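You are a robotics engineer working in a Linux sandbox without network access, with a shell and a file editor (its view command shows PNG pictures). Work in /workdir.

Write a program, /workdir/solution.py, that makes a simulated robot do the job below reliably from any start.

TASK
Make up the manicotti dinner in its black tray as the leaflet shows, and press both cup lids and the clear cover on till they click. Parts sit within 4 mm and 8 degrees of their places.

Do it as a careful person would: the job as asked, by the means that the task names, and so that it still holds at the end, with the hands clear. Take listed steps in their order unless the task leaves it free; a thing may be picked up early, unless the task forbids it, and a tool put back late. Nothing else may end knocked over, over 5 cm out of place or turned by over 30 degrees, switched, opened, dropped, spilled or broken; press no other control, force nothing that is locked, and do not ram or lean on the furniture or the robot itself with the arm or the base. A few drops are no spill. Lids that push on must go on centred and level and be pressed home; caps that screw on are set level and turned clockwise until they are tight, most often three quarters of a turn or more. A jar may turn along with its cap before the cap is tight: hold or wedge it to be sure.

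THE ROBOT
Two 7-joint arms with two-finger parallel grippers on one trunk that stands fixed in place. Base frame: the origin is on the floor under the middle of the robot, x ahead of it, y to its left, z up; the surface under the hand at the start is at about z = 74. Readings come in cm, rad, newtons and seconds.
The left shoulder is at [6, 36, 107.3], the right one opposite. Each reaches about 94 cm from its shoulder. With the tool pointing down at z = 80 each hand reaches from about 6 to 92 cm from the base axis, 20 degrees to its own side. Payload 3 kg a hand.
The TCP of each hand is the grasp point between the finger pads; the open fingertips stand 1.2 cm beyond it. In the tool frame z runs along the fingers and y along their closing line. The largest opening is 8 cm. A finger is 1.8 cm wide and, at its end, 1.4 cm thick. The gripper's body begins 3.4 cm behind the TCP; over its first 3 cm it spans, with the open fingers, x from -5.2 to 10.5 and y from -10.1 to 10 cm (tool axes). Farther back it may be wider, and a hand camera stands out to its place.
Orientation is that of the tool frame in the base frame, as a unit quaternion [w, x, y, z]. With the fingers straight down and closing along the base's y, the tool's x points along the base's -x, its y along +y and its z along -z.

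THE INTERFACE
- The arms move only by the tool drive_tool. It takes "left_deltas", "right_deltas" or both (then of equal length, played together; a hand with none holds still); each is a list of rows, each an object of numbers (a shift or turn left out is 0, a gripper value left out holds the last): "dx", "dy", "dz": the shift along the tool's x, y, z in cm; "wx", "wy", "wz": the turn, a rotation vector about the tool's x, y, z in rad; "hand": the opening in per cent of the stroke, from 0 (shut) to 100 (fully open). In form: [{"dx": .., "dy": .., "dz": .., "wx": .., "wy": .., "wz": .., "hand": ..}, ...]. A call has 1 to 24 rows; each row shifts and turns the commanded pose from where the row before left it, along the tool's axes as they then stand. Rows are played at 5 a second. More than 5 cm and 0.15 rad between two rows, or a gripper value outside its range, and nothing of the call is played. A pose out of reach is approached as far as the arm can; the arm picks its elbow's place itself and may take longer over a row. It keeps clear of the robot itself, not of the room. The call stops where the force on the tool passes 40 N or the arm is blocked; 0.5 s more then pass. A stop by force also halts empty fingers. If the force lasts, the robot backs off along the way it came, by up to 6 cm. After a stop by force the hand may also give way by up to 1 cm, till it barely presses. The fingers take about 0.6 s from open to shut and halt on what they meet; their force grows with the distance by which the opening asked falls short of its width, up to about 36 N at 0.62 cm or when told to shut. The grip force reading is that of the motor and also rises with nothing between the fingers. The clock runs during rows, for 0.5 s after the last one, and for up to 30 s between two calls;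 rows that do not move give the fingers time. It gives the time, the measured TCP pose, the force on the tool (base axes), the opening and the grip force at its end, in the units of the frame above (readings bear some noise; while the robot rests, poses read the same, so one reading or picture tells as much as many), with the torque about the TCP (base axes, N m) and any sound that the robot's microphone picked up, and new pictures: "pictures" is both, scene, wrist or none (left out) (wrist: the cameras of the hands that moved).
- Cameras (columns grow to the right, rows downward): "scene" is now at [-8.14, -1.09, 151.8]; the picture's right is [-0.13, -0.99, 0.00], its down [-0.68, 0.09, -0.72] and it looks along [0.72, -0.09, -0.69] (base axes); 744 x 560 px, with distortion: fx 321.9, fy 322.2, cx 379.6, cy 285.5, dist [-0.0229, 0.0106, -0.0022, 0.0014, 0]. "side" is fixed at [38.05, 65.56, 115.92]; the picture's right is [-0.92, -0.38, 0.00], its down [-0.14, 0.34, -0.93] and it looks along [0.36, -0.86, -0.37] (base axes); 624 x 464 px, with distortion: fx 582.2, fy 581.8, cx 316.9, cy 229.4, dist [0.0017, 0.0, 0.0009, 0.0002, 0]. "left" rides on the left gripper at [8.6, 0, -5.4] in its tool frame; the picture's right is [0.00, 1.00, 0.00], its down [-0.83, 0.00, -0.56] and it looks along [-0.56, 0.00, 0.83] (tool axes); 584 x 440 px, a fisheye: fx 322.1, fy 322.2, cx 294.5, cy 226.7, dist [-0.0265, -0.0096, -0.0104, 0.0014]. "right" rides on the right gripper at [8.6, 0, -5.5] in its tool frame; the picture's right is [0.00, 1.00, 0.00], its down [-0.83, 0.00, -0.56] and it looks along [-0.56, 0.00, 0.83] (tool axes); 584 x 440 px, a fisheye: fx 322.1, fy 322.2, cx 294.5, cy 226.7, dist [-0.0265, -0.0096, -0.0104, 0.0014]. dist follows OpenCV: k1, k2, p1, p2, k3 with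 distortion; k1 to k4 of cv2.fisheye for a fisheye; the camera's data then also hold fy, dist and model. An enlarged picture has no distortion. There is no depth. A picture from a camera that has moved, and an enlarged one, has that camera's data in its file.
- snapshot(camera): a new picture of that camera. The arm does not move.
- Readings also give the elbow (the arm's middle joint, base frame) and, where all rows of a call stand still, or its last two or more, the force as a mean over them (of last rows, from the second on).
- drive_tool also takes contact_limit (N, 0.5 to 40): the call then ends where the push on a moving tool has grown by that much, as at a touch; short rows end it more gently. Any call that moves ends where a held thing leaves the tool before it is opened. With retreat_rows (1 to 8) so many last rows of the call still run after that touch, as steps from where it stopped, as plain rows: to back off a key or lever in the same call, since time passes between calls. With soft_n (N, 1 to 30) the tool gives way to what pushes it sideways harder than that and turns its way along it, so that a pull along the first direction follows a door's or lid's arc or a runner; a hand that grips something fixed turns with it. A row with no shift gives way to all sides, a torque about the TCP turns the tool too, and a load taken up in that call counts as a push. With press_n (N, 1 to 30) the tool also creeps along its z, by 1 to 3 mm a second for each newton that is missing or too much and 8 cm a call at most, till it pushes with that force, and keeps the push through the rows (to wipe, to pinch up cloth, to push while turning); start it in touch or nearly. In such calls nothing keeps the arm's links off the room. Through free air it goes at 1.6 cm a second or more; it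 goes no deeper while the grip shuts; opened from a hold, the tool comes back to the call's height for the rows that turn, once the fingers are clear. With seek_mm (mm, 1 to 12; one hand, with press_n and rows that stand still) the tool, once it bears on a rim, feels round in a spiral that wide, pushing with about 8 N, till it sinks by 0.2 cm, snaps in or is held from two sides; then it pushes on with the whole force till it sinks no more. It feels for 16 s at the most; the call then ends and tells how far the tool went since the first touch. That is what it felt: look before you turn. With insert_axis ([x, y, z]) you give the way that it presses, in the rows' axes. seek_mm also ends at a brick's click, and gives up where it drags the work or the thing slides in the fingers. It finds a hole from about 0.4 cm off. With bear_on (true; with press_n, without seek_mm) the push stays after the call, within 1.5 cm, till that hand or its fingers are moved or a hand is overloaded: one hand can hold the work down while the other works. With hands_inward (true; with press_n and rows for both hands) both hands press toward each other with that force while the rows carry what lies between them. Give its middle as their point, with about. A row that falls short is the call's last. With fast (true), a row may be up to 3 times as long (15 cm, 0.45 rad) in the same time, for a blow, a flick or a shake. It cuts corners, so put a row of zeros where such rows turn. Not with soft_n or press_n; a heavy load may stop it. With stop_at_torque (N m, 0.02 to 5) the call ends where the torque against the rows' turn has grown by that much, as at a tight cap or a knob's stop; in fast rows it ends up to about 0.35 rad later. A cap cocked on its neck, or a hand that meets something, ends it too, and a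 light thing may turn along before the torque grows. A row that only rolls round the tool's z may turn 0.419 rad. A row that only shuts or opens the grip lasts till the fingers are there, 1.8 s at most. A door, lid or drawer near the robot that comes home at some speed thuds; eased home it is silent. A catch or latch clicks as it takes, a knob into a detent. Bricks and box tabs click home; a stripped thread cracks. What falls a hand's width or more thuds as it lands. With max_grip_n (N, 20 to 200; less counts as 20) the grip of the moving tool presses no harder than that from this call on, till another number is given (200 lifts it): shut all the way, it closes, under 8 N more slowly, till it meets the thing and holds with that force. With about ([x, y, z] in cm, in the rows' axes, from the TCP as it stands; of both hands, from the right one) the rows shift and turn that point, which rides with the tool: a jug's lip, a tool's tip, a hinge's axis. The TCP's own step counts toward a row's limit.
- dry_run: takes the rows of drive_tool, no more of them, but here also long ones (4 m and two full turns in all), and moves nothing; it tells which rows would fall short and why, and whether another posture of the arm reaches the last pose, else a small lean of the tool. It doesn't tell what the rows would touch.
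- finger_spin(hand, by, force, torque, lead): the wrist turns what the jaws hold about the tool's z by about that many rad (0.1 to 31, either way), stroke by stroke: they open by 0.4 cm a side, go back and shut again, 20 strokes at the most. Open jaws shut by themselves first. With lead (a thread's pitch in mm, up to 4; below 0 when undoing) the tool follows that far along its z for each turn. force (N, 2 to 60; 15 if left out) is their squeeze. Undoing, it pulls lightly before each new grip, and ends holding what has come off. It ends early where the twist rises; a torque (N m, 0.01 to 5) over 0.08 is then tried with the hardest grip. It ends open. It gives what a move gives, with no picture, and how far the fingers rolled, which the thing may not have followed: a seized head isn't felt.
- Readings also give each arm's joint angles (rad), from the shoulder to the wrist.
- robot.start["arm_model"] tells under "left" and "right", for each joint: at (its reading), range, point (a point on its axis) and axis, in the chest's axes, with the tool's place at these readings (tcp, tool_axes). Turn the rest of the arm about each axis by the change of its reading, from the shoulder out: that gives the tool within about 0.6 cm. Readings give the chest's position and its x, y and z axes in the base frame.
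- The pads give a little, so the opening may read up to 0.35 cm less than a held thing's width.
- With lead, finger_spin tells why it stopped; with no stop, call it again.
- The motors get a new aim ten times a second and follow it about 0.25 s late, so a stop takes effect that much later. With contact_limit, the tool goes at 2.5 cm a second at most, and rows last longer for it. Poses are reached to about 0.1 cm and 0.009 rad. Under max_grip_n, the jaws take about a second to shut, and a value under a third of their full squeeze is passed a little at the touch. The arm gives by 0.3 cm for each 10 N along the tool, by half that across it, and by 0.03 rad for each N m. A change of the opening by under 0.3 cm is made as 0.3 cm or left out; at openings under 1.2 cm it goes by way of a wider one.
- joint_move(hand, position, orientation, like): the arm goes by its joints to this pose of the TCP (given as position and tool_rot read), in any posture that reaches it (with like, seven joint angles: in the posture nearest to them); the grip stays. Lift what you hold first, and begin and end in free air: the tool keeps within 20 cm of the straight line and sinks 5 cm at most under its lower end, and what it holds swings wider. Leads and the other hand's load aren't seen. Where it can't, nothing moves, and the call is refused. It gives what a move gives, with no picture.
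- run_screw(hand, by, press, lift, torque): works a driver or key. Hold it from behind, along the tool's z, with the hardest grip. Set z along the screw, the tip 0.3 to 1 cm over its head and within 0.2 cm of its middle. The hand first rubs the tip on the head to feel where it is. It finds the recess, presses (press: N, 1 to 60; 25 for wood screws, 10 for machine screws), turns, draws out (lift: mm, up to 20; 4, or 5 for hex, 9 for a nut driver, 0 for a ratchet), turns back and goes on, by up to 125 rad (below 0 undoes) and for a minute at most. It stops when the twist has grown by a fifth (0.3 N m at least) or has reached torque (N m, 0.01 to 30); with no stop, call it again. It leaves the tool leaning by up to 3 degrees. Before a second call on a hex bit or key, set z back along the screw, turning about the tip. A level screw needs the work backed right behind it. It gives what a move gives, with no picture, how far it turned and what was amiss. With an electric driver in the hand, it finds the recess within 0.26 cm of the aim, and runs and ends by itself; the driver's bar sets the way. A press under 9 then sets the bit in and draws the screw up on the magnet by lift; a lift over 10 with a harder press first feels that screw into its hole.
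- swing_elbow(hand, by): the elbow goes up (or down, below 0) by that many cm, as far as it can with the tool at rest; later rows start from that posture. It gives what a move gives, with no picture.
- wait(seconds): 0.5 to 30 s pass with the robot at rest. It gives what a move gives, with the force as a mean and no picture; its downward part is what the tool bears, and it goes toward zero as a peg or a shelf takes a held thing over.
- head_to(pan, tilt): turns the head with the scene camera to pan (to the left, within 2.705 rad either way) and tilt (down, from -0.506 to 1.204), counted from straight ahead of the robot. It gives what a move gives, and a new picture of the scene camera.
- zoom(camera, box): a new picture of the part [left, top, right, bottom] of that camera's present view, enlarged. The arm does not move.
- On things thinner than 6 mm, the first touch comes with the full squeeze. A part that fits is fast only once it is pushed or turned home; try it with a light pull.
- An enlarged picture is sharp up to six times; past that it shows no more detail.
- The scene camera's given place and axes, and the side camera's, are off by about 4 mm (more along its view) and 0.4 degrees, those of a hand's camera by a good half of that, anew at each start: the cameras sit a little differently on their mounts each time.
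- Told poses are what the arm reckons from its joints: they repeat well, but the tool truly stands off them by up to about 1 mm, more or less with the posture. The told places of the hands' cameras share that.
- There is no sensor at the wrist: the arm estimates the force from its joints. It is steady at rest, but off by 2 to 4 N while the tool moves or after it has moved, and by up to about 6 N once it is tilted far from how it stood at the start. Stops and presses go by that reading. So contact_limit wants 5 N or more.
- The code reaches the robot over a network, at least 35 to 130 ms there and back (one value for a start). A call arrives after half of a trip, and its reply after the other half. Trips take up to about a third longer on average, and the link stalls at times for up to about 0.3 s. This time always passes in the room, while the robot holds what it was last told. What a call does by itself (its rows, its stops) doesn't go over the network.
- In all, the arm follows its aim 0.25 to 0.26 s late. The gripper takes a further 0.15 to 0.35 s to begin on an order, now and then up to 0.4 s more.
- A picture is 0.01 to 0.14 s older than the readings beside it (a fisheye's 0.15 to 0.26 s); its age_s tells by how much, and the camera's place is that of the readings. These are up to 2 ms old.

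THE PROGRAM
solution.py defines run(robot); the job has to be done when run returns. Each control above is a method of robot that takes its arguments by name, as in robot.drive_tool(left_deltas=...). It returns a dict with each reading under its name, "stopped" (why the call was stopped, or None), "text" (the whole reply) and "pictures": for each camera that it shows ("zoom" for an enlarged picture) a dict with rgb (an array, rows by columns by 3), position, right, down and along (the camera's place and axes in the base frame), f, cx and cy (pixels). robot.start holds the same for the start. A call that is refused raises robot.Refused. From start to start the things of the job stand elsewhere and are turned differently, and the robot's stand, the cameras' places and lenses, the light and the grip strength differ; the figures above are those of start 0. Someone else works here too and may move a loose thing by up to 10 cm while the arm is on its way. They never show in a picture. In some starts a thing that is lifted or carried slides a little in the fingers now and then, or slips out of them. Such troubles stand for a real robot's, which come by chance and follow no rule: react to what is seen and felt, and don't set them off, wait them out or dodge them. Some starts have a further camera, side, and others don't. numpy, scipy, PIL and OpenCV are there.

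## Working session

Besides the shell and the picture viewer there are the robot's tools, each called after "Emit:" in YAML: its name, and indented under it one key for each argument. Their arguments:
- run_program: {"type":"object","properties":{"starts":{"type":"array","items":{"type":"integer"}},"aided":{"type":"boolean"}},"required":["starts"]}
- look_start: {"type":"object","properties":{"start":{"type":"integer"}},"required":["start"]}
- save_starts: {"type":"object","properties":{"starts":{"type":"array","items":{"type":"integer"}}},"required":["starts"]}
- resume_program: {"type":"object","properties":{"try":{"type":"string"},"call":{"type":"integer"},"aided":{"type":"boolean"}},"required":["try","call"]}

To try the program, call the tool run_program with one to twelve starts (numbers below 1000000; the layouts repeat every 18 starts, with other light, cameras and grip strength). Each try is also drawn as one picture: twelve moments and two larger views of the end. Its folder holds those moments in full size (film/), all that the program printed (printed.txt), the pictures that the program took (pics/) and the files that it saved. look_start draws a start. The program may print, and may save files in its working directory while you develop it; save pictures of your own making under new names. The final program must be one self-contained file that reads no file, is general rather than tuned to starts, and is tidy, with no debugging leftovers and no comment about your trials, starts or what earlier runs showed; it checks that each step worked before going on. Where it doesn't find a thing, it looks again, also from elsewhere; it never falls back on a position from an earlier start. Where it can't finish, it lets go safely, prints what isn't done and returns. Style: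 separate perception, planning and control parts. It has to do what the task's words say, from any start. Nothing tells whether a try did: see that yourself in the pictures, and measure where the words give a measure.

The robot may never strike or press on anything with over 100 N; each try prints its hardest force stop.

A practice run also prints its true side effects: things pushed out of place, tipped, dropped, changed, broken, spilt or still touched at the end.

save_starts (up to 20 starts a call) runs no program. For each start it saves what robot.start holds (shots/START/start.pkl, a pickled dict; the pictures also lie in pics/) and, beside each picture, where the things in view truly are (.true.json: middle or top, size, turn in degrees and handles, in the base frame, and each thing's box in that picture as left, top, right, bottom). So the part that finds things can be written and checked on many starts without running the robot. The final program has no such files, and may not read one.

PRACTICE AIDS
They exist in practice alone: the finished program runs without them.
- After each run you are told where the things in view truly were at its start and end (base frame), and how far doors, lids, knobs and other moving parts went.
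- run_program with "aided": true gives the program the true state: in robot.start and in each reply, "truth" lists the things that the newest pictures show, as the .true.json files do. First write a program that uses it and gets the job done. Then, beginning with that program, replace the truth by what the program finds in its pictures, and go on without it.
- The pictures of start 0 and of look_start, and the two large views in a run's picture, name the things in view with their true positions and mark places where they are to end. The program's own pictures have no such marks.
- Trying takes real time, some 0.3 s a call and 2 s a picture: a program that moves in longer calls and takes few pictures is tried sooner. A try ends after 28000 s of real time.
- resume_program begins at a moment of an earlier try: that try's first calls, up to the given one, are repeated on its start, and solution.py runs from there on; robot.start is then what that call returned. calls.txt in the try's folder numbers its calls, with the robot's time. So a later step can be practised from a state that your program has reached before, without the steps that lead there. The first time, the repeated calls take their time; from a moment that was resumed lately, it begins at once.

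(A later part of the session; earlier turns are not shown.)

Emit:
run_program:
  starts: [16,17,18,19,20,21,22,23,24,25]
  aided: true

```text
start 16: the program ran to its end; ended at 712 s after 472 calls; force stops 0; side effects: dinner cup broken; picture: runs/009_start16/film.png
truly, at the start (base frame, cm): frozen cheese manicotti middle [86.0, 27.2, 76.6], turned -96.0 degrees; frozen spinach manicotti middle [84.5, 16.9, 76.6], turned -103.0 degrees; frozen cheese manicotti middle [85.2, 22.0, 76.6], turned -97.0 degrees; frozen spinach manicotti middle [83.7, 11.8, 76.6], turned -101.0 degrees; frozen meatball middle [74.7, 27.9, 76.9], turned -99.0 degrees; frozen meatball middle [74.3, 21.1, 76.9], turned -49.0 degrees; frozen meatball middle [72.7, 14.4, 76.9], turned 1.0 degrees; marinara portion cup middle [66.2, 27.1, 77.0], turned -99.0 degrees; pesto portion cup middle [64.8, 17.7, 77.0], turned -99.0 degrees; portion cup lid middle [60.4, -14.0, 74.5], turned -76.0 degrees; portion cup lid middle [60.3, -23.2, 74.5], turned -124.0 degrees; dome cover middle [76.4, -42.8, 76.6], turned 4.0 degrees; dinner tray middle [77.6, -14.0, 75.3], turned -90.0 degrees; prep board middle [77.1, 20.6, 74.6], turned -99.0 degrees
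truly, at the end (base frame, cm): frozen cheese manicotti middle [80.0, -3.7, 75.8], turned -90.0 degrees; frozen spinach manicotti middle [80.1, -8.2, 75.8], turned -90.0 degrees; frozen cheese manicotti middle [80.1, -13.0, 75.8], turned -90.0 degrees; frozen spinach manicotti middle [80.0, -17.5, 75.8], turned -90.0 degrees; frozen meatball middle [72.1, -4.4, 76.1], turned -114.0 degrees; frozen meatball middle [72.1, -16.7, 76.1], turned -61.0 degrees; frozen meatball middle [72.1, -10.5, 76.1], turned -14.0 degrees; marinara portion cup middle [66.2, 27.1, 77.0], turned -99.0 degrees; pesto portion cup middle [73.3, -23.1, 76.2], turned -100.0 degrees; portion cup lid middle [60.4, -14.0, 74.5], turned -76.0 degrees; portion cup lid middle [60.3, -23.2, 74.5], turned -124.0 degrees; dome cover middle [76.4, -42.8, 76.6], turned 4.0 degrees
cheese manicotti for the slot 3: the part slipped out of the fingers; looking again
pesto cup for the front cup pocket: the fingers missed the part; looking again
pesto cup for the front cup pocket: the fingers missed the part; looking again
pesto cup for the front cup pocket: the fingers missed the part; looking again
pesto cup for the front cup pocket: the fingers missed the part; looking again
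pesto cup for the front cup pocket: the fingers missed the part; looking again
pesto cup for the front cup pocket: the fingers missed the part; looking again
pesto cup for the front cup pocket: the fingers missed the part; looking again
pesto cup for the front cup pocket: the fingers missed the part; looking again
pesto cup for the front cup pocket: the fingers missed the part; looking again
Giving up: no pesto cup could be set in the front cup pocket.
Not done: pesto cup (front cup pocket), marinara cup (back cup pocket), cup lid (top of the marinara cup), cup lid (top of the pesto cup), clear cover (tray's rim)

start 17: the program ran to its end; ended at 826 s after 544 calls; force stops 0; side effects: none; picture: runs/009_start17/film.png
truly, at the start (base frame, cm): frozen cheese manicotti middle [82.0, 28.7, 76.6], turned -69.0 degrees; frozen spinach manicotti middle [85.2, 18.8, 76.6], turned -76.0 degrees; frozen cheese manicotti middle [83.6, 23.8, 76.6], turned -70.0 degrees; frozen spinach manicotti middle [86.9, 13.9, 76.6], turned -74.0 degrees; frozen meatball middle [71.6, 24.2, 76.9], turned -72.0 degrees; frozen meatball middle [74.3, 18.0, 76.9], turned -22.0 degrees; frozen meatball middle [75.8, 11.3, 76.9], turned 28.0 degrees; marinara portion cup middle [64.3, 19.7, 77.0], turned -72.0 degrees; pesto portion cup middle [67.3, 10.6, 77.0], turned -72.0 degrees; portion cup lid middle [61.9, -17.6, 74.5], turned -125.0 degrees; portion cup lid middle [60.7, -28.5, 74.5], turned -106.0 degrees; dome cover middle [77.8, -46.0, 76.6], turned -1.0 degrees; prep board middle [77.0, 18.9, 74.6], turned -72.0 degrees; dinner tray middle [77.6, -14.0, 75.3], turned -90.0 degrees
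truly, at the end (base frame, cm): frozen cheese manicotti middle [80.2, -3.7, 75.8], turned 90.0 degrees; frozen spinach manicotti middle [80.2, -8.4, 75.8], turned -90.0 degrees; frozen cheese manicotti middle [80.3, -12.9, 75.8], turned -90.0 degrees; frozen spinach manicotti middle [80.2, -17.5, 75.8], turned -90.0 degrees; frozen meatball middle [72.3, -4.4, 76.1], turned -87.0 degrees; frozen meatball middle [72.3, -10.5, 76.1], turned -37.0 degrees; frozen meatball middle [72.3, -16.6, 76.1], turned 30.0 degrees; marinara portion cup middle [81.9, -23.3, 76.2], turned -87.0 degrees; pesto portion cup middle [73.7, -23.3, 76.2], turned -57.0 degrees; portion cup lid middle [81.9, -23.3, 77.9], turned -126.0 degrees; portion cup lid middle [73.7, -23.3, 77.9], turned -107.0 degrees; dome cover middle [77.7, -13.9, 78.6], turned -90.0 degrees
cheese manicotti for the slot 3: the part slipped out of the fingers; looking again
cheese manicotti for the slot 3: it isn't where it was; looking again
cheese manicotti for the slot 3: it isn't where it was; looking again
cheese manicotti for the slot 3: it isn't where it was; looking again
cheese manicotti for the slot 3: it isn't where it was; looking again
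cheese manicotti for the slot 3: it isn't where it was; looking again
clear cover for the tray's rim: the part slipped out of the fingers; looking again
The dinner is made up; lids and cover clicked home.

start 18: the program ran to its end; ended at 723 s after 477 calls; force stops 0; side effects: dinner cup broken; picture: runs/009_start18/film.png
truly, at the start (base frame, cm): frozen cheese manicotti middle [80.3, 22.8, 76.6], turned -89.0 degrees; frozen spinach manicotti middle [79.9, 12.4, 76.6], turned -96.0 degrees; frozen cheese manicotti middle [80.1, 17.6, 76.6], turned -90.0 degrees; frozen spinach manicotti middle [79.7, 7.2, 76.6], turned -94.0 degrees; frozen meatball middle [69.0, 22.3, 76.9], turned -92.0 degrees; frozen meatball middle [69.3, 15.5, 76.9], turned -42.0 degrees; frozen meatball middle [68.5, 8.7, 76.9], turned 8.0 degrees; marinara portion cup middle [60.6, 20.6, 77.0], turned -92.0 degrees; pesto portion cup middle [60.3, 11.0, 77.0], turned -92.0 degrees; portion cup lid middle [62.2, -15.4, 74.5], turned -86.0 degrees; portion cup lid middle [63.3, -24.5, 74.5], turned -93.0 degrees; dome cover middle [71.5, -44.2, 76.6], turned 6.0 degrees; prep board middle [72.2, 15.3, 74.6], turned -92.0 degrees; dinner tray middle [77.6, -14.0, 75.3], turned -90.0 degrees
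truly, at the end (base frame, cm): frozen cheese manicotti middle [80.1, -3.7, 75.8], turned -90.0 degrees; frozen spinach manicotti middle [80.0, -8.3, 75.8], turned -90.0 degrees; frozen cheese manicotti middle [80.1, -12.8, 75.8], turned -91.0 degrees; frozen spinach manicotti middle [80.0, -17.5, 75.8], turned -89.0 degrees; frozen meatball middle [72.1, -4.4, 76.1], turned -123.0 degrees; frozen meatball middle [72.1, -10.6, 76.2], turned -40.0 degrees; frozen meatball middle [72.1, -16.6, 76.1], turned 23.0 degrees; marinara portion cup middle [60.6, 20.6, 77.0], turned -92.0 degrees; pesto portion cup middle [73.2, -23.0, 76.2], turned -76.0 degrees; portion cup lid middle [62.2, -15.4, 74.5], turned -86.0 degrees; portion cup lid middle [63.3, -24.5, 74.5], turned -93.0 degrees; dome cover middle [71.5, -44.2, 76.6], turned 6.0 degrees
spinach manicotti for the slot 2: no hand can take it; looking again
meatball for the round pocket 1: the fingers came down on something; looking again
pesto cup for the front cup pocket: the fingers missed the part; looking again
pesto cup for the front cup pocket: the fingers missed the part; looking again
pesto cup for the front cup pocket: the fingers missed the part; looking again
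pesto cup for the front cup pocket: the fingers missed the part; looking again
pesto cup for the front cup pocket: the fingers missed the part; looking again
pesto cup for the front cup pocket: the fingers missed the part; looking again
pesto cup for the front cup pocket: the fingers missed the part; looking again
pesto cup for the front cup pocket: the fingers missed the part; looking again
pesto cup for the front cup pocket: the fingers missed the part; looking again
Giving up: no pesto cup could be set in the front cup pocket.
Not done: pesto cup (front cup pocket), marinara cup (back cup pocket), cup lid (top of the marinara cup), cup lid (top of the pesto cup), clear cover (tray's rim)

start 19: the program ran to its end; ended at 406 s after 323 calls; force stops 0; side effects: none; picture: runs/009_start19/film.png
truly, at the start (base frame, cm): frozen cheese manicotti middle [83.8, 22.9, 76.6], turned -87.0 degrees; frozen spinach manicotti middle [83.7, 12.5, 76.6], turned -94.0 degrees; frozen cheese manicotti middle [83.8, 17.7, 76.6], turned -88.0 degrees; frozen spinach manicotti middle [83.7, 7.3, 76.6], turned -92.0 degrees; frozen meatball middle [72.5, 22.0, 76.9], turned -90.0 degrees; frozen meatball middle [73.0, 15.2, 76.9], turned -40.0 degrees; frozen meatball middle [72.4, 8.4, 76.9], turned 10.0 degrees; marinara portion cup middle [64.2, 20.0, 77.0], turned -90.0 degrees; pesto portion cup middle [64.1, 10.4, 77.0], turned -90.0 degrees; portion cup lid middle [62.0, -10.5, 74.5], turned -107.0 degrees; portion cup lid middle [63.3, -18.9, 74.5], turned -83.0 degrees; dome cover middle [85.0, -42.8, 76.6], turned -7.0 degrees; dinner tray middle [77.6, -14.0, 75.3], turned -90.0 degrees; prep board middle [75.9, 15.2, 74.6], turned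 -90.0 degrees
truly, at the end (base frame, cm): frozen cheese manicotti middle [83.8, 22.9, 76.6], turned -87.0 degrees; frozen spinach manicotti middle [83.7, 12.5, 76.6], turned -94.0 degrees; frozen cheese manicotti middle [83.8, 17.7, 76.6], turned -88.0 degrees; frozen spinach manicotti middle [79.6, -16.4, 76.6], turned -90.0 degrees; frozen meatball middle [72.5, 22.0, 76.9], turned -90.0 degrees; frozen meatball middle [73.0, 15.2, 76.9], turned -40.0 degrees; frozen meatball middle [72.4, 8.4, 76.9], turned 10.0 degrees; marinara portion cup middle [64.2, 20.0, 77.0], turned -90.0 degrees; pesto portion cup middle [64.1, 10.4, 77.0], turned -90.0 degrees; portion cup lid middle [62.0, -10.5, 74.5], turned -107.0 degrees; portion cup lid middle [63.3, -18.9, 74.5], turned -83.0 degrees; dome cover middle [85.0, -42.8, 76.6], turned -7.0 degrees
Giving up: no spinach manicotti could be set in the slot 4.
Not done: spinach manicotti (slot 4), cheese manicotti (slot 3), spinach manicotti (slot 2), cheese manicotti (slot 1), meatball (round pocket 3), meatball (round pocket 2), meatball (round pocket 1), pesto cup (front cup pocket), marinara cup (back cup pocket), cup lid (top of the marinara cup), cup lid (top of the pesto cup), clear cover (tray's rim)

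start 20: the program ran to its end; ended at 693 s after 432 calls; force stops 0; side effects: none; picture: runs/009_start20/film.png
truly, at the start (base frame, cm): frozen cheese manicotti middle [82.8, 29.0, 76.6], turned -85.0 degrees; frozen spinach manicotti middle [83.1, 18.6, 76.6], turned -92.0 degrees; frozen cheese manicotti middle [82.9, 23.8, 76.6], turned -86.0 degrees; frozen spinach manicotti middle [83.2, 13.4, 76.6], turned -90.0 degrees; frozen meatball middle [71.5, 27.6, 76.9], turned -88.0 degrees; frozen meatball middle [72.3, 20.9, 76.9], turned -38.0 degrees; frozen meatball middle [71.9, 14.0, 76.9], turned 12.0 degrees; marinara portion cup middle [63.3, 25.4, 77.0], turned -88.0 degrees; pesto portion cup middle [63.6, 15.8, 77.0], turned -88.0 degrees; portion cup lid middle [62.3, -11.5, 74.5], turned -101.0 degrees; portion cup lid middle [61.8, -28.0, 74.5], turned -75.0 degrees; dome cover middle [74.0, -48.4, 76.6], turned 4.0 degrees; prep board middle [75.2, 21.0, 74.6], turned -88.0 degrees; dinner tray middle [77.6, -14.0, 75.3], turned -90.0 degrees
truly, at the end (base frame, cm): frozen cheese manicotti middle [80.2, -12.9, 75.8], turned -90.0 degrees; frozen spinach manicotti middle [80.2, -8.3, 75.8], turned -90.0 degrees; frozen cheese manicotti middle [80.2, -3.7, 75.8], turned -89.0 degrees; frozen spinach manicotti middle [80.3, -17.5, 75.8], turned -90.0 degrees; frozen meatball middle [72.3, -4.4, 76.1], turned -119.0 degrees; frozen meatball middle [72.3, -10.5, 76.1], turned -23.0 degrees; frozen meatball middle [72.3, -16.6, 76.1], turned -5.0 degrees; marinara portion cup middle [81.8, -23.3, 76.2], turned -118.0 degrees; pesto portion cup middle [73.6, -23.3, 76.2], turned -73.0 degrees; portion cup lid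 middle [73.6, -23.3, 77.9], turned -100.0 degrees; portion cup lid middle [81.8, -23.3, 77.9], turned -74.0 degrees; dome cover middle [77.7, -13.9, 78.6], turned -90.0 degrees
spinach manicotti for the slot 4: no hand can take it; looking again
spinach manicotti for the slot 4: no hand can take it; looking again
spinach manicotti for the slot 4: no hand can take it; looking again
spinach manicotti for the slot 4: no hand can take it; looking again
spinach manicotti for the slot 4: no hand can take it; looking again
spinach manicotti for the slot 4: no hand can take it; looking again
The dinner is made up; lids and cover clicked home.

start 21: the program ran to its end; ended at 566 s after 376 calls; force stops 0; side effects: none; picture: runs/009_start21/film.png
truly, at the start (base frame, cm): frozen cheese manicotti middle [83.4, 22.2, 76.6], turned -99.0 degrees; frozen spinach manicotti middle [81.4, 12.0, 76.6], turned -106.0 degrees; frozen cheese manicotti middle [82.4, 17.1, 76.6], turned -100.0 degrees; frozen spinach manicotti middle [80.3, 6.9, 76.6], turned -104.0 degrees; frozen meatball middle [72.2, 23.4, 76.9], turned -102.0 degrees; frozen meatball middle [71.4, 16.7, 76.9], turned -52.0 degrees; frozen meatball middle [69.4, 10.1, 76.9], turned -2.0 degrees; marinara portion cup middle [63.6, 23.1, 77.0], turned -102.0 degrees; pesto portion cup middle [61.7, 13.7, 77.0], turned -102.0 degrees; portion cup lid middle [60.6, -10.1, 74.5], turned -86.0 degrees; portion cup lid middle [61.9, -24.0, 74.5], turned -78.0 degrees; dome cover middle [71.1, -43.7, 76.6], turned -8.0 degrees; dinner tray middle [77.6, -14.0, 75.3], turned -90.0 degrees; prep board middle [74.2, 16.1, 74.6], turned -102.0 degrees
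truly, at the end (base frame, cm): frozen cheese manicotti middle [80.2, -3.8, 75.8], turned -90.0 degrees; frozen spinach manicotti middle [80.3, -8.4, 75.8], turned -90.0 degrees; frozen cheese manicotti middle [80.3, -13.0, 75.8], turned -90.0 degrees; frozen spinach manicotti middle [80.2, -17.4, 75.8], turned -90.0 degrees; frozen meatball middle [72.3, -4.5, 76.1], turned -117.0 degrees; frozen meatball middle [72.3, -10.6, 76.1], turned -66.0 degrees; frozen meatball middle [72.3, -16.7, 76.1], turned 11.0 degrees; marinara portion cup middle [81.9, -23.4, 76.2], turned -116.0 degrees; pesto portion cup middle [73.7, -23.4, 76.2], turned -86.0 degrees; portion cup lid middle [73.7, -23.4, 77.9], turned -86.0 degrees; portion cup lid middle [81.9, -23.4, 77.9], turned -78.0 degrees; dome cover middle [77.7, -14.0, 78.6], turned -90.0 degrees
The dinner is made up; lids and cover clicked home.

start 22: the program ran to its end; ended at 655 s after 412 calls; force stops 0; side effects: none; picture: runs/009_start22/film.png
truly, at the start (base frame, cm): frozen cheese manicotti middle [80.1, 26.9, 76.6], turned -89.0 degrees; frozen spinach manicotti middle [79.8, 16.5, 76.6], turned -96.0 degrees; frozen cheese manicotti middle [80.0, 21.7, 76.6], turned -90.0 degrees; frozen spinach manicotti middle [79.6, 11.3, 76.6], turned -94.0 degrees; frozen meatball middle [68.8, 26.2, 76.9], turned -92.0 degrees; frozen meatball middle [69.2, 19.4, 76.9], turned -42.0 degrees; frozen meatball middle [68.4, 12.7, 76.9], turned 8.0 degrees; marinara portion cup middle [60.4, 24.5, 77.0], turned -92.0 degrees; pesto portion cup middle [60.1, 14.9, 77.0], turned -92.0 degrees; portion cup lid middle [63.2, -8.7, 74.5], turned -89.0 degrees; portion cup lid middle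 [62.0, -26.3, 74.5], turned -123.0 degrees; dome cover middle [74.9, -48.6, 76.6], turned -20.0 degrees; prep board middle [72.1, 19.3, 74.6], turned -92.0 degrees; dinner tray middle [77.6, -14.0, 75.3], turned -90.0 degrees
truly, at the end (base frame, cm): frozen cheese manicotti middle [80.3, -12.8, 75.8], turned -90.0 degrees; frozen spinach manicotti middle [80.2, -8.3, 75.8], turned -90.0 degrees; frozen cheese manicotti middle [80.2, -3.7, 75.8], turned -90.0 degrees; frozen spinach manicotti middle [80.2, -17.5, 75.8], turned -90.0 degrees; frozen meatball middle [72.3, -4.5, 76.2], turned -106.0 degrees; frozen meatball middle [72.3, -10.5, 76.1], turned -58.0 degrees; frozen meatball middle [72.3, -16.6, 76.1], turned 23.0 degrees; marinara portion cup middle [81.8, -23.3, 76.2], turned -108.0 degrees; pesto portion cup middle [73.7, -23.4, 76.2], turned -77.0 degrees; portion cup lid middle [73.7, -23.4, 77.9], turned -89.0 degrees; portion cup lid middle [81.8, -23.3, 77.9], turned -123.0 degrees; dome cover middle [77.7, -13.9, 78.6], turned -90.0 degrees
spinach manicotti for the slot 2: the part slipped out of the fingers; looking again
cheese manicotti for the slot 1: the part slipped out of the fingers; looking again
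The dinner is made up; lids and cover clicked home.

start 23: the program ran to its end; ended at 610 s after 394 calls; force stops 0; side effects: none; picture: runs/009_start23/film.png
truly, at the start (base frame, cm): frozen cheese manicotti middle [84.8, 27.8, 76.6], turned -79.0 degrees; frozen spinach manicotti middle [86.2, 17.6, 76.6], turned -86.0 degrees; frozen cheese manicotti middle [85.5, 22.7, 76.6], turned -80.0 degrees; frozen spinach manicotti middle [87.0, 12.4, 76.6], turned -84.0 degrees; frozen meatball middle [73.7, 25.2, 76.9], turned -82.0 degrees; frozen meatball middle [75.3, 18.6, 76.9], turned -32.0 degrees; frozen meatball middle [75.7, 11.8, 76.9], turned 18.0 degrees; marinara portion cup middle [65.8, 22.1, 77.0], turned -82.0 degrees; pesto portion cup middle [67.2, 12.6, 77.0], turned -82.0 degrees; portion cup lid middle [59.5, -7.6, 74.5], turned -93.0 degrees; portion cup lid middle [61.6, -27.2, 74.5], turned -119.0 degrees; dome cover middle [77.4, -46.1, 76.6], turned 3.0 degrees; dinner tray middle [77.6, -14.0, 75.3], turned -90.0 degrees; prep board middle [78.2, 19.0, 74.6], turned -82.0 degrees
truly, at the end (base frame, cm): frozen cheese manicotti middle [80.2, -12.9, 75.8], turned -90.0 degrees; frozen spinach manicotti middle [80.2, -8.2, 75.8], turned -91.0 degrees; frozen cheese manicotti middle [80.2, -3.7, 75.8], turned -90.0 degrees; frozen spinach manicotti middle [80.2, -17.5, 75.8], turned -89.0 degrees; frozen meatball middle [72.3, -4.4, 76.1], turned -113.0 degrees; frozen meatball middle [72.3, -10.5, 76.1], turned -17.0 degrees; frozen meatball middle [72.3, -16.6, 76.1], turned 15.0 degrees; marinara portion cup middle [81.8, -23.3, 76.2], turned -111.0 degrees; pesto portion cup middle [73.6,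 -23.2, 76.2], turned -67.0 degrees; portion cup lid middle [73.6, -23.2, 77.9], turned -93.0 degrees; portion cup lid middle [81.8, -23.3, 77.9], turned -119.0 degrees; dome cover middle [77.7, -13.9, 78.6], turned -90.0 degrees
The dinner is made up; lids and cover clicked home.

start 24: the program ran to its end; ended at 603 s after 409 calls; force stops 0; side effects: dinner cup broken; picture: runs/009_start24/film.png
truly, at the start (base frame, cm): frozen cheese manicotti middle [83.0, 30.0, 76.6], turned -71.0 degrees; frozen spinach manicotti middle [85.8, 20.0, 76.6], turned -78.0 degrees; frozen cheese manicotti middle [84.4, 25.0, 76.6], turned -72.0 degrees; frozen spinach manicotti middle [87.2, 15.0, 76.6], turned -76.0 degrees; frozen meatball middle [72.4, 25.9, 76.9], turned -74.0 degrees; frozen meatball middle [74.8, 19.5, 76.9], turned -24.0 degrees; frozen meatball middle [76.1, 12.8, 76.9], turned 26.0 degrees; marinara portion cup middle [64.9, 21.7, 77.0], turned -74.0 degrees; pesto portion cup middle [67.5, 12.5, 77.0], turned -74.0 degrees; portion cup lid middle [60.8, -7.1, 74.5], turned -60.0 degrees; portion cup lid middle [62.4, -24.0, 74.5], turned -92.0 degrees; dome cover middle [73.0, -44.9, 76.6], turned -7.0 degrees; dinner tray middle [77.6, -14.0, 75.3], turned -90.0 degrees
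truly, at the end (base frame, cm): frozen cheese manicotti middle [80.3, -3.6, 75.8], turned -90.0 degrees; frozen spinach manicotti middle [80.4, -8.3, 75.8], turned -90.0 degrees; frozen cheese manicotti middle [80.2, -12.9, 75.8], turned -90.0 degrees; frozen spinach manicotti middle [80.4, -17.4, 75.8], turned -90.0 degrees; frozen meatball middle [72.3, -4.4, 76.1], turned -89.0 degrees; frozen meatball middle [72.3, -10.5, 76.1], turned -40.0 degrees; frozen meatball middle [72.3, -16.6, 76.1], turned 26.0 degrees; marinara portion cup middle [81.8, -23.3, 76.2], turned -103.0 degrees; pesto portion cup middle [73.7, -23.4, 76.2], turned -60.0 degrees; portion cup lid middle [73.7, -23.4, 77.9], turned -61.0 degrees; portion cup lid middle [81.8, -23.3, 77.9], turned -90.0 degrees; dome cover middle [77.7, -13.9, 78.6], turned -90.0 degrees
The dinner is made up; lids and cover clicked home.

start 25: the program ran to its end; ended at 591 s after 376 calls; force stops 0; side effects: dinner cup broken; picture: runs/009_start25/film.png
truly, at the start (base frame, cm): frozen cheese manicotti middle [82.1, 24.4, 76.6], turned -95.0 degrees; frozen spinach manicotti middle [80.6, 14.1, 76.6], turned -102.0 degrees; frozen cheese manicotti middle [81.4, 19.3, 76.6], turned -96.0 degrees; frozen spinach manicotti middle [79.9, 9.0, 76.6], turned -100.0 degrees; frozen meatball middle [70.8, 25.1, 76.9], turned -98.0 degrees; frozen meatball middle [70.4, 18.2, 76.9], turned -48.0 degrees; frozen meatball middle [68.9, 11.6, 76.9], turned 2.0 degrees; marinara portion cup middle [62.3, 24.3, 77.0], turned -98.0 degrees; pesto portion cup middle [60.9, 14.8, 77.0], turned -98.0 degrees; portion cup lid middle [61.1, -13.9, 74.5], turned -80.0 degrees; portion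 cup lid middle [61.8, -25.3, 74.5], turned -88.0 degrees; dome cover middle [80.0, -47.3, 76.6], turned 21.0 degrees; dinner tray middle [77.6, -14.0, 75.3], turned -90.0 degrees; prep board middle [73.3, 17.8, 74.6], turned -98.0 degrees
truly, at the end (base frame, cm): frozen cheese manicotti middle [80.2, -3.7, 75.8], turned -90.0 degrees; frozen spinach manicotti middle [80.2, -8.3, 75.8], turned -91.0 degrees; frozen cheese manicotti middle [80.2, -12.8, 75.8], turned -90.0 degrees; frozen spinach manicotti middle [80.3, -17.5, 75.8], turned -90.0 degrees; frozen meatball middle [72.3, -4.4, 76.1], turned -113.0 degrees; frozen meatball middle [72.3, -10.5, 76.1], turned -64.0 degrees; frozen meatball middle [72.3, -16.6, 76.1], turned 17.0 degrees; marinara portion cup middle [81.9, -23.4, 76.2], turned -128.0 degrees; pesto portion cup middle [73.7, -23.3, 76.2], turned -82.0 degrees; portion cup lid middle [73.7, -23.3, 77.9], turned -81.0 degrees; portion cup lid middle [81.9, -23.4, 77.9], turned -88.0 degrees; dome cover middle [77.7, -13.9, 78.6], turned -90.0 degrees
The dinner is made up; lids and cover clicked home.
```

```bash
cd /workdir && wc -l src/*.py dev/*.py && cat src/a_geometry.py src/b_things.py
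```

```text
   111 src/a_geometry.py
   149 src/b_things.py
   387 src/c_vision.py
   279 src/d_world.py
   187 src/e_planning.py
   381 src/f_control.py
   181 dev/aided.py
    65 dev/base.py
    18 dev/cam0.py
    48 dev/colours.py
     8 dev/data.py
    71 dev/hooks.py
    25 dev/lib.py
    28 dev/lib2.py
    45 dev/traycal.py
  1983 total
"""Make up the manicotti dinner in its tray and press the lids and the cover on.

Lengths are in cm and poses in the robot's base frame unless a name says otherwise.
The file has five parts: geometry, the things of the job, perception, planning and control.
"""
import copy
import itertools
from dataclasses import dataclass

import cv2
import numpy as np
from scipy.spatial import cKDTree
from scipy.spatial.transform import Rotation

# ======================================================================================
# Geometry
# ======================================================================================

X, Y, Z = np.eye(3)


def unit(v):
    return v / np.maximum(np.linalg.norm(v, axis=-1, keepdims=True), 1e-12)


def turn(axis, degrees):
    return Rotation.from_rotvec(np.radians(degrees) * axis).as_matrix()


def swing(start, end):
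    """The shortest turn that brings one direction to another."""
    return turn(unit(np.cross(start, end)), angle_between(start, end))


def angle_between(a, b):
    return np.degrees(np.arccos(np.clip(a @ b, -1, 1)))


def ramp(value, zero, one):
    return np.clip((value - zero) / (one - zero), 0, 1)


class Pose:
    """A rigid frame: its origin p and its axes as the columns of R."""

    def __init__(self, p=(0, 0, 0), R=np.eye(3)):
        self.p = np.array(p, float)
        self.R = np.array(R, float)

    def __matmul__(self, other):
        return Pose(self.apply(other.p), self.R @ other.R)

    def inverse(self):
        return Pose(-self.p @ self.R, self.R.T)

    def apply(self, points):
        return points @ self.R.T + self.p

    def shifted(self, by):
        return Pose(self.p + by, self.R)

    def nudged(self, change, axes=np.eye(3)):
        """Shifted by change[:3] and turned about its origin by change[3:], both along axes."""
        spin = Rotation.from_rotvec(axes @ change[3:]).as_matrix()
        return Pose(self.p + axes @ change[:3], spin @ self.R)

    def toward(self, other, share):
        """The pose that share of the way to another."""
        spin = Rotation.from_matrix(other.R @ self.R.T).as_rotvec()
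        return self.nudged(share * np.append(other.p - self.p, spin))

    def gap(self, other):
        """The distance and the angle, in degrees, to another pose."""
        return np.linalg.norm(other.p - self.p), np.degrees(Rotation.from_matrix(other.R @ self.R.T).magnitude())

    @property
    def yaw(self):
        return np.degrees(np.arctan2(self.R[1, 0], self.R[0, 0]))


def circle(radius, count):
    angles = np.linspace(0, 2 * np.pi, count, endpoint=False)
    return radius * np.stack([np.cos(angles), np.sin(angles), np.zeros(count)], 1)


def lathe(profile, count=48):
    """Points on a body turned about z from (height, radius) pairs."""
    return np.vstack([circle(radius, count) + height * Z for height, radius in profile])


def lattice(low, high, step):
    """Points that fill a box, its faces included."""
    axes = [np.linspace(a, b, int(np.ceil((b - a) / step)) + 1) for a, b in zip(low, high)]
    return np.stack(np.meshgrid(*axes, indexing="ij"), -1).reshape(-1, len(axes))


def slab(half, corner, *heights):
    """Points round a rectangle with rounded corners, at each of the heights."""
    arc = circle(corner, 16) @ turn(Z, 11.25).T
    return np.vstack([arc + np.sign(arc) * [half[0] - corner, half[1] - corner, 0] + z * Z for z in heights])


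def rectangle(half_x, half_y, step, corner):
    """Points along the sides of a level rectangle, short of its corners, and their normals."""
    points, normals = [], []
    for normal, reach, span in ((X, half_x, half_y), (Y, half_y, half_x)):
        along = lattice([corner - span], [span - corner], step) * np.cross(Z, normal)
        for side in (normal, -normal):
            points.append(along + reach * side)
            normals.append(np.tile(side, (len(along), 1)))
    return np.vstack(points), np.vstack(normals)


# ======================================================================================
# The things of the job and the robot
# ======================================================================================

TABLE_Z = 74.0
WORK_MIDDLE, WORK_HALF = np.array([74.0, -12.0, TABLE_Z]), np.array([24.0, 56.0])
BOARD_HALF, BOARD_THICKNESS = (16.0, 11.0), 1.2
BOARD_BODY = slab(BOARD_HALF, 0.3, 0, BOARD_THICKNESS)

# The tray's frame: origin on the table under its middle, x to its back, y to its left.
TRAY_HALF = (9.0, 13.75)
TRAY_WALL, TRAY_FLOOR, TRAY_DECK, TRAY_RIM = 0.25, 0.4, 1.2, 2.6
HOLDER_HALF, HOLDER_TOP = (10.6, 15.4), 0.9
TRAY_BODY = slab(TRAY_HALF, 0.5, HOLDER_TOP, TRAY_RIM)
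SLOT_HALF, BALL_POCKET, CUP_POCKET = (5.125, 1.35), 1.56, 2.25
SLOTS = [np.array([2.6, 10.25 - 4.6 * i, 0]) for i in range(4)]
BALL_POCKETS = [np.array([-5.4, 9.45 - 6.1 * i, 0]) for i in range(3)]
CUP_POCKETS = [np.array([4.1, -9.45, 0]), np.array([-4.1, -9.45, 0])]
LEAFLET_ZONE = lattice([0, -22, 0], [10, 40, 0], 0.9) @ np.array([X + 1.2 * Z, Y, Z]) + 17.5 * X

# The cover's frame: origin in the middle of its lower edge, x along it toward the label.
COVER_HALF, COVER_FLANGE, COVER_BAND = (14.24, 9.45), 0.92, 0.73
DOME_HALF, DOME_TOP = (13.0, 8.23), 3.62
LABEL = lattice([7.5, -7.7, DOME_TOP], [12.3, -3.5, DOME_TOP], 0.1)
HANDLE_TOP = 5.16
HANDLE = slab((3.56, 0.935), 0.35, 3.46, HANDLE_TOP)
SHELL = np.vstack([slab(COVER_HALF, 0.9, 0, COVER_FLANGE), slab(DOME_HALF, 0.7, DOME_TOP)])

# The other parts have their origin in their middle, z up and, if they are long, x along them.
ROLL_RADIUS, FILLING_RADIUS = 1.395, 1.145
SAUCE_RADIUS, SAUCE_TOP = 2.53, 1.6
ALONG_X = turn(Y, 90).T


@dataclass(frozen=True, eq=False)
class Form:
    """The shape of a part and the way to hold it."""

    skin: np.ndarray      # points that span its convex surface
    body: np.ndarray      # points all over it, to keep clear of
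    foot: float           # height of its origin over what it rests on
    width: float          # between the pads
    grip_height: float    # of the TCP over its origin
    grip_shifts: tuple    # of the TCP from its middle toward the hand's camera
    spins: tuple          # turns about the upright, in degrees, that leave it the same to the hand
    squeeze: float        # newtons
    level_within: float   # a measured tilt below this many degrees is taken for none


ANY_SPIN = tuple(range(0, 360, 15))
ROLL = Form(lathe([(-5, ROLL_RADIUS), (5, ROLL_RADIUS)]) @ ALONG_X,
            lathe([(x, 1.35) for x in np.linspace(-5, 5, 17)], 20) @ ALONG_X,
            1.35, 2.7, 0.8, (0, 1.5, 2.5, 3.2, 3.6), (0, 180), 200, 2.2)
BALL = Form(lathe([(1.67 * np.sin(a), 1.76 * np.cos(a)) for a in np.linspace(-1.5, 1.5, 21)], 40),
            lathe([(1.7 * np.sin(a), 1.85 * np.cos(a)) for a in np.linspace(-1.5, 1.5, 11)], 20),
            1.7, 3.6, 0.45, (0,), ANY_SPIN, 200, 180)
CUP = Form(lathe([(-1.8, 2.01), (1.8, 2.57)]),
           lathe([(-1.8, 2.05), (-0.6, 2.25), (0.6, 2.42), (1.8, 2.6), (1.8, 1.8), (1.8, 0.9)], 28),
           1.8, 5.1, 1.8, (0,), ANY_SPIN, 25, 4.5)
DISC = Form(lathe([(-0.46, 2.91), (0.47, 2.91)]),
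            lathe([(-0.5, 2.9), (0.5, 2.9), (0.5, 2.0), (0.5, 1.0)], 32),
            0.5, 5.75, 0.92, (0,), ANY_SPIN, 200, 4.0)
DOME = Form(SHELL,
            np.vstack([rectangle(*COVER_HALF, 0.7, 0)[0] + z * Z for z in (0, COVER_FLANGE)]
                      + [lattice([-13, -8.2, DOME_TOP], [13, 8.2, DOME_TOP], 0.8),
                         lattice([-3.5, -0.9, 5.3], [3.5, 0.9, 5.3], 0.6)]),
            0.0, 1.8, 5.2, (0, 1, 2), (0, 180), 200, 0.9)


@dataclass(frozen=True, eq=False)
class Kind:
    """A kind of part and how it looks."""

    name: str
    form: Form
    count: int
    tone: tuple           # weights of log red, green and blue that set it off from its surroundings
    colour: tuple = ()    # middle and half range of its hue; ramps of its saturation and brightness


CHEESE = Kind("cheese manicotti", ROLL, 2, (0.7, 0.5, -1), ((44, 18), (0.08, 0.25), (50, 110)))
SPINACH = Kind("spinach manicotti", ROLL, 2, (0.3, 0.7, -1), ((74, 24), (0.2, 0.45), (6, 16)))
MEATBALL = Kind("meatball", BALL, 3, (1.3, -1, -0.3), ((12, 16), (0.15, 0.4), (6, 16)))
MARINARA = Kind("marinara cup", CUP, 1, (1.3, 0.3, -1), ((24, 11), (0.35, 0.55), (50, 110)))
PESTO = Kind("pesto cup", CUP, 1, (0.5, 0.9, -1), ((74, 24), (0.3, 0.55), (10, 30)))
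LID = Kind("cup lid", DISC, 2, (1, -0.7, -0.3), ((0, 8), (0.4, 0.6), (40, 90)))
COVER = Kind("clear cover", DOME, 1, (0.8, 0.7, 0.3))
KINDS = (COVER, LID, MARINARA, PESTO, SPINACH, CHEESE, MEATBALL)


@dataclass(eq=False)
class Part:
    kind: Kind
    pose: Pose

    @property
    def form(self):
        return self.kind.form


@dataclass(eq=False)
class Seat:
    """A place of the leaflet: what goes there, its pose in the tray's frame, what is in it."""

    name: str
    kind: Kind
    local: Pose
    clicks: bool = False
    under: object = None  # the seat that this one lies on
    part: Part = None


def leaflet_seats():
    """The leaflet's places in the order of its steps."""
    def in_pocket(name, kind, middle):
        return Seat(name, kind, Pose(middle + (TRAY_FLOOR + kind.form.foot) * Z))

    rolls = [in_pocket(f"slot {i + 1}", (CHEESE, SPINACH)[i % 2], SLOTS[i]) for i in (3, 2, 1, 0)]
    balls = [in_pocket(f"round pocket {i + 1}", MEATBALL, BALL_POCKETS[i]) for i in (2, 1, 0)]
    cups = [in_pocket("front cup pocket", PESTO, CUP_POCKETS[1]),
            in_pocket("back cup pocket", MARINARA, CUP_POCKETS[0])]
    lids = [Seat(f"top of the {cup.kind.name}", LID, cup.local.shifted(1.75 * Z), True, cup) for cup in cups[::-1]]
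    return rolls + balls + cups + lids + [Seat("tray's rim", COVER, Pose(2.05 * Z, turn(Z, -90)), True)]


SIDES = {"left": 1, "right": -1}
SHOULDER = {side: np.array([6.0, 36.0 * sign, 107.3]) for side, sign in SIDES.items()}
ARM_LENGTH, WRIST_OFFSET, WRIST_TO_TCP = 71.94, 8.8, 20.7
DOWN = np.diag([-1.0, 1.0, -1.0])
FULL_OPENING = 8.0

# A finger in the tool frame: z, and how far its two sides stand out from the pad's face.
FINGER = [(1.2, 0.0, 1.4), (-0.1, 0.0, 1.4), (-1.6, 0.9, 3.1), (-3.4, 1.0, 3.5)]
FINGER_HALF_WIDTH = 0.9
PALM_Z = -3.4
HAND_BOXES = np.array([[[-3.3, -10.2, -14], [3.3, 10.2, PALM_Z]],
                       [[-5.2, -5.0, -14], [0.0, 5.0, PALM_Z - 1]],
                       [[0.0, -2.6, -14], [10.2, 2.6, -4.6]]])

HAND_UNDERSIDE = np.vstack([lattice(low * [1, 1, 0] + high[2] * Z, high, 1.2) for low, high in HAND_BOXES])


def hand_points(opening):
    """Points on the underside of the hand and of its fingers at that opening, in the tool's frame."""
    fingers = [[x, side * (opening / 2 + y), z] for side in (1, -1) for z, near, far in FINGER
               for y in (near, far) for x in (-FINGER_HALF_WIDTH, FINGER_HALF_WIDTH)]
    return np.vstack([fingers, HAND_UNDERSIDE])
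```

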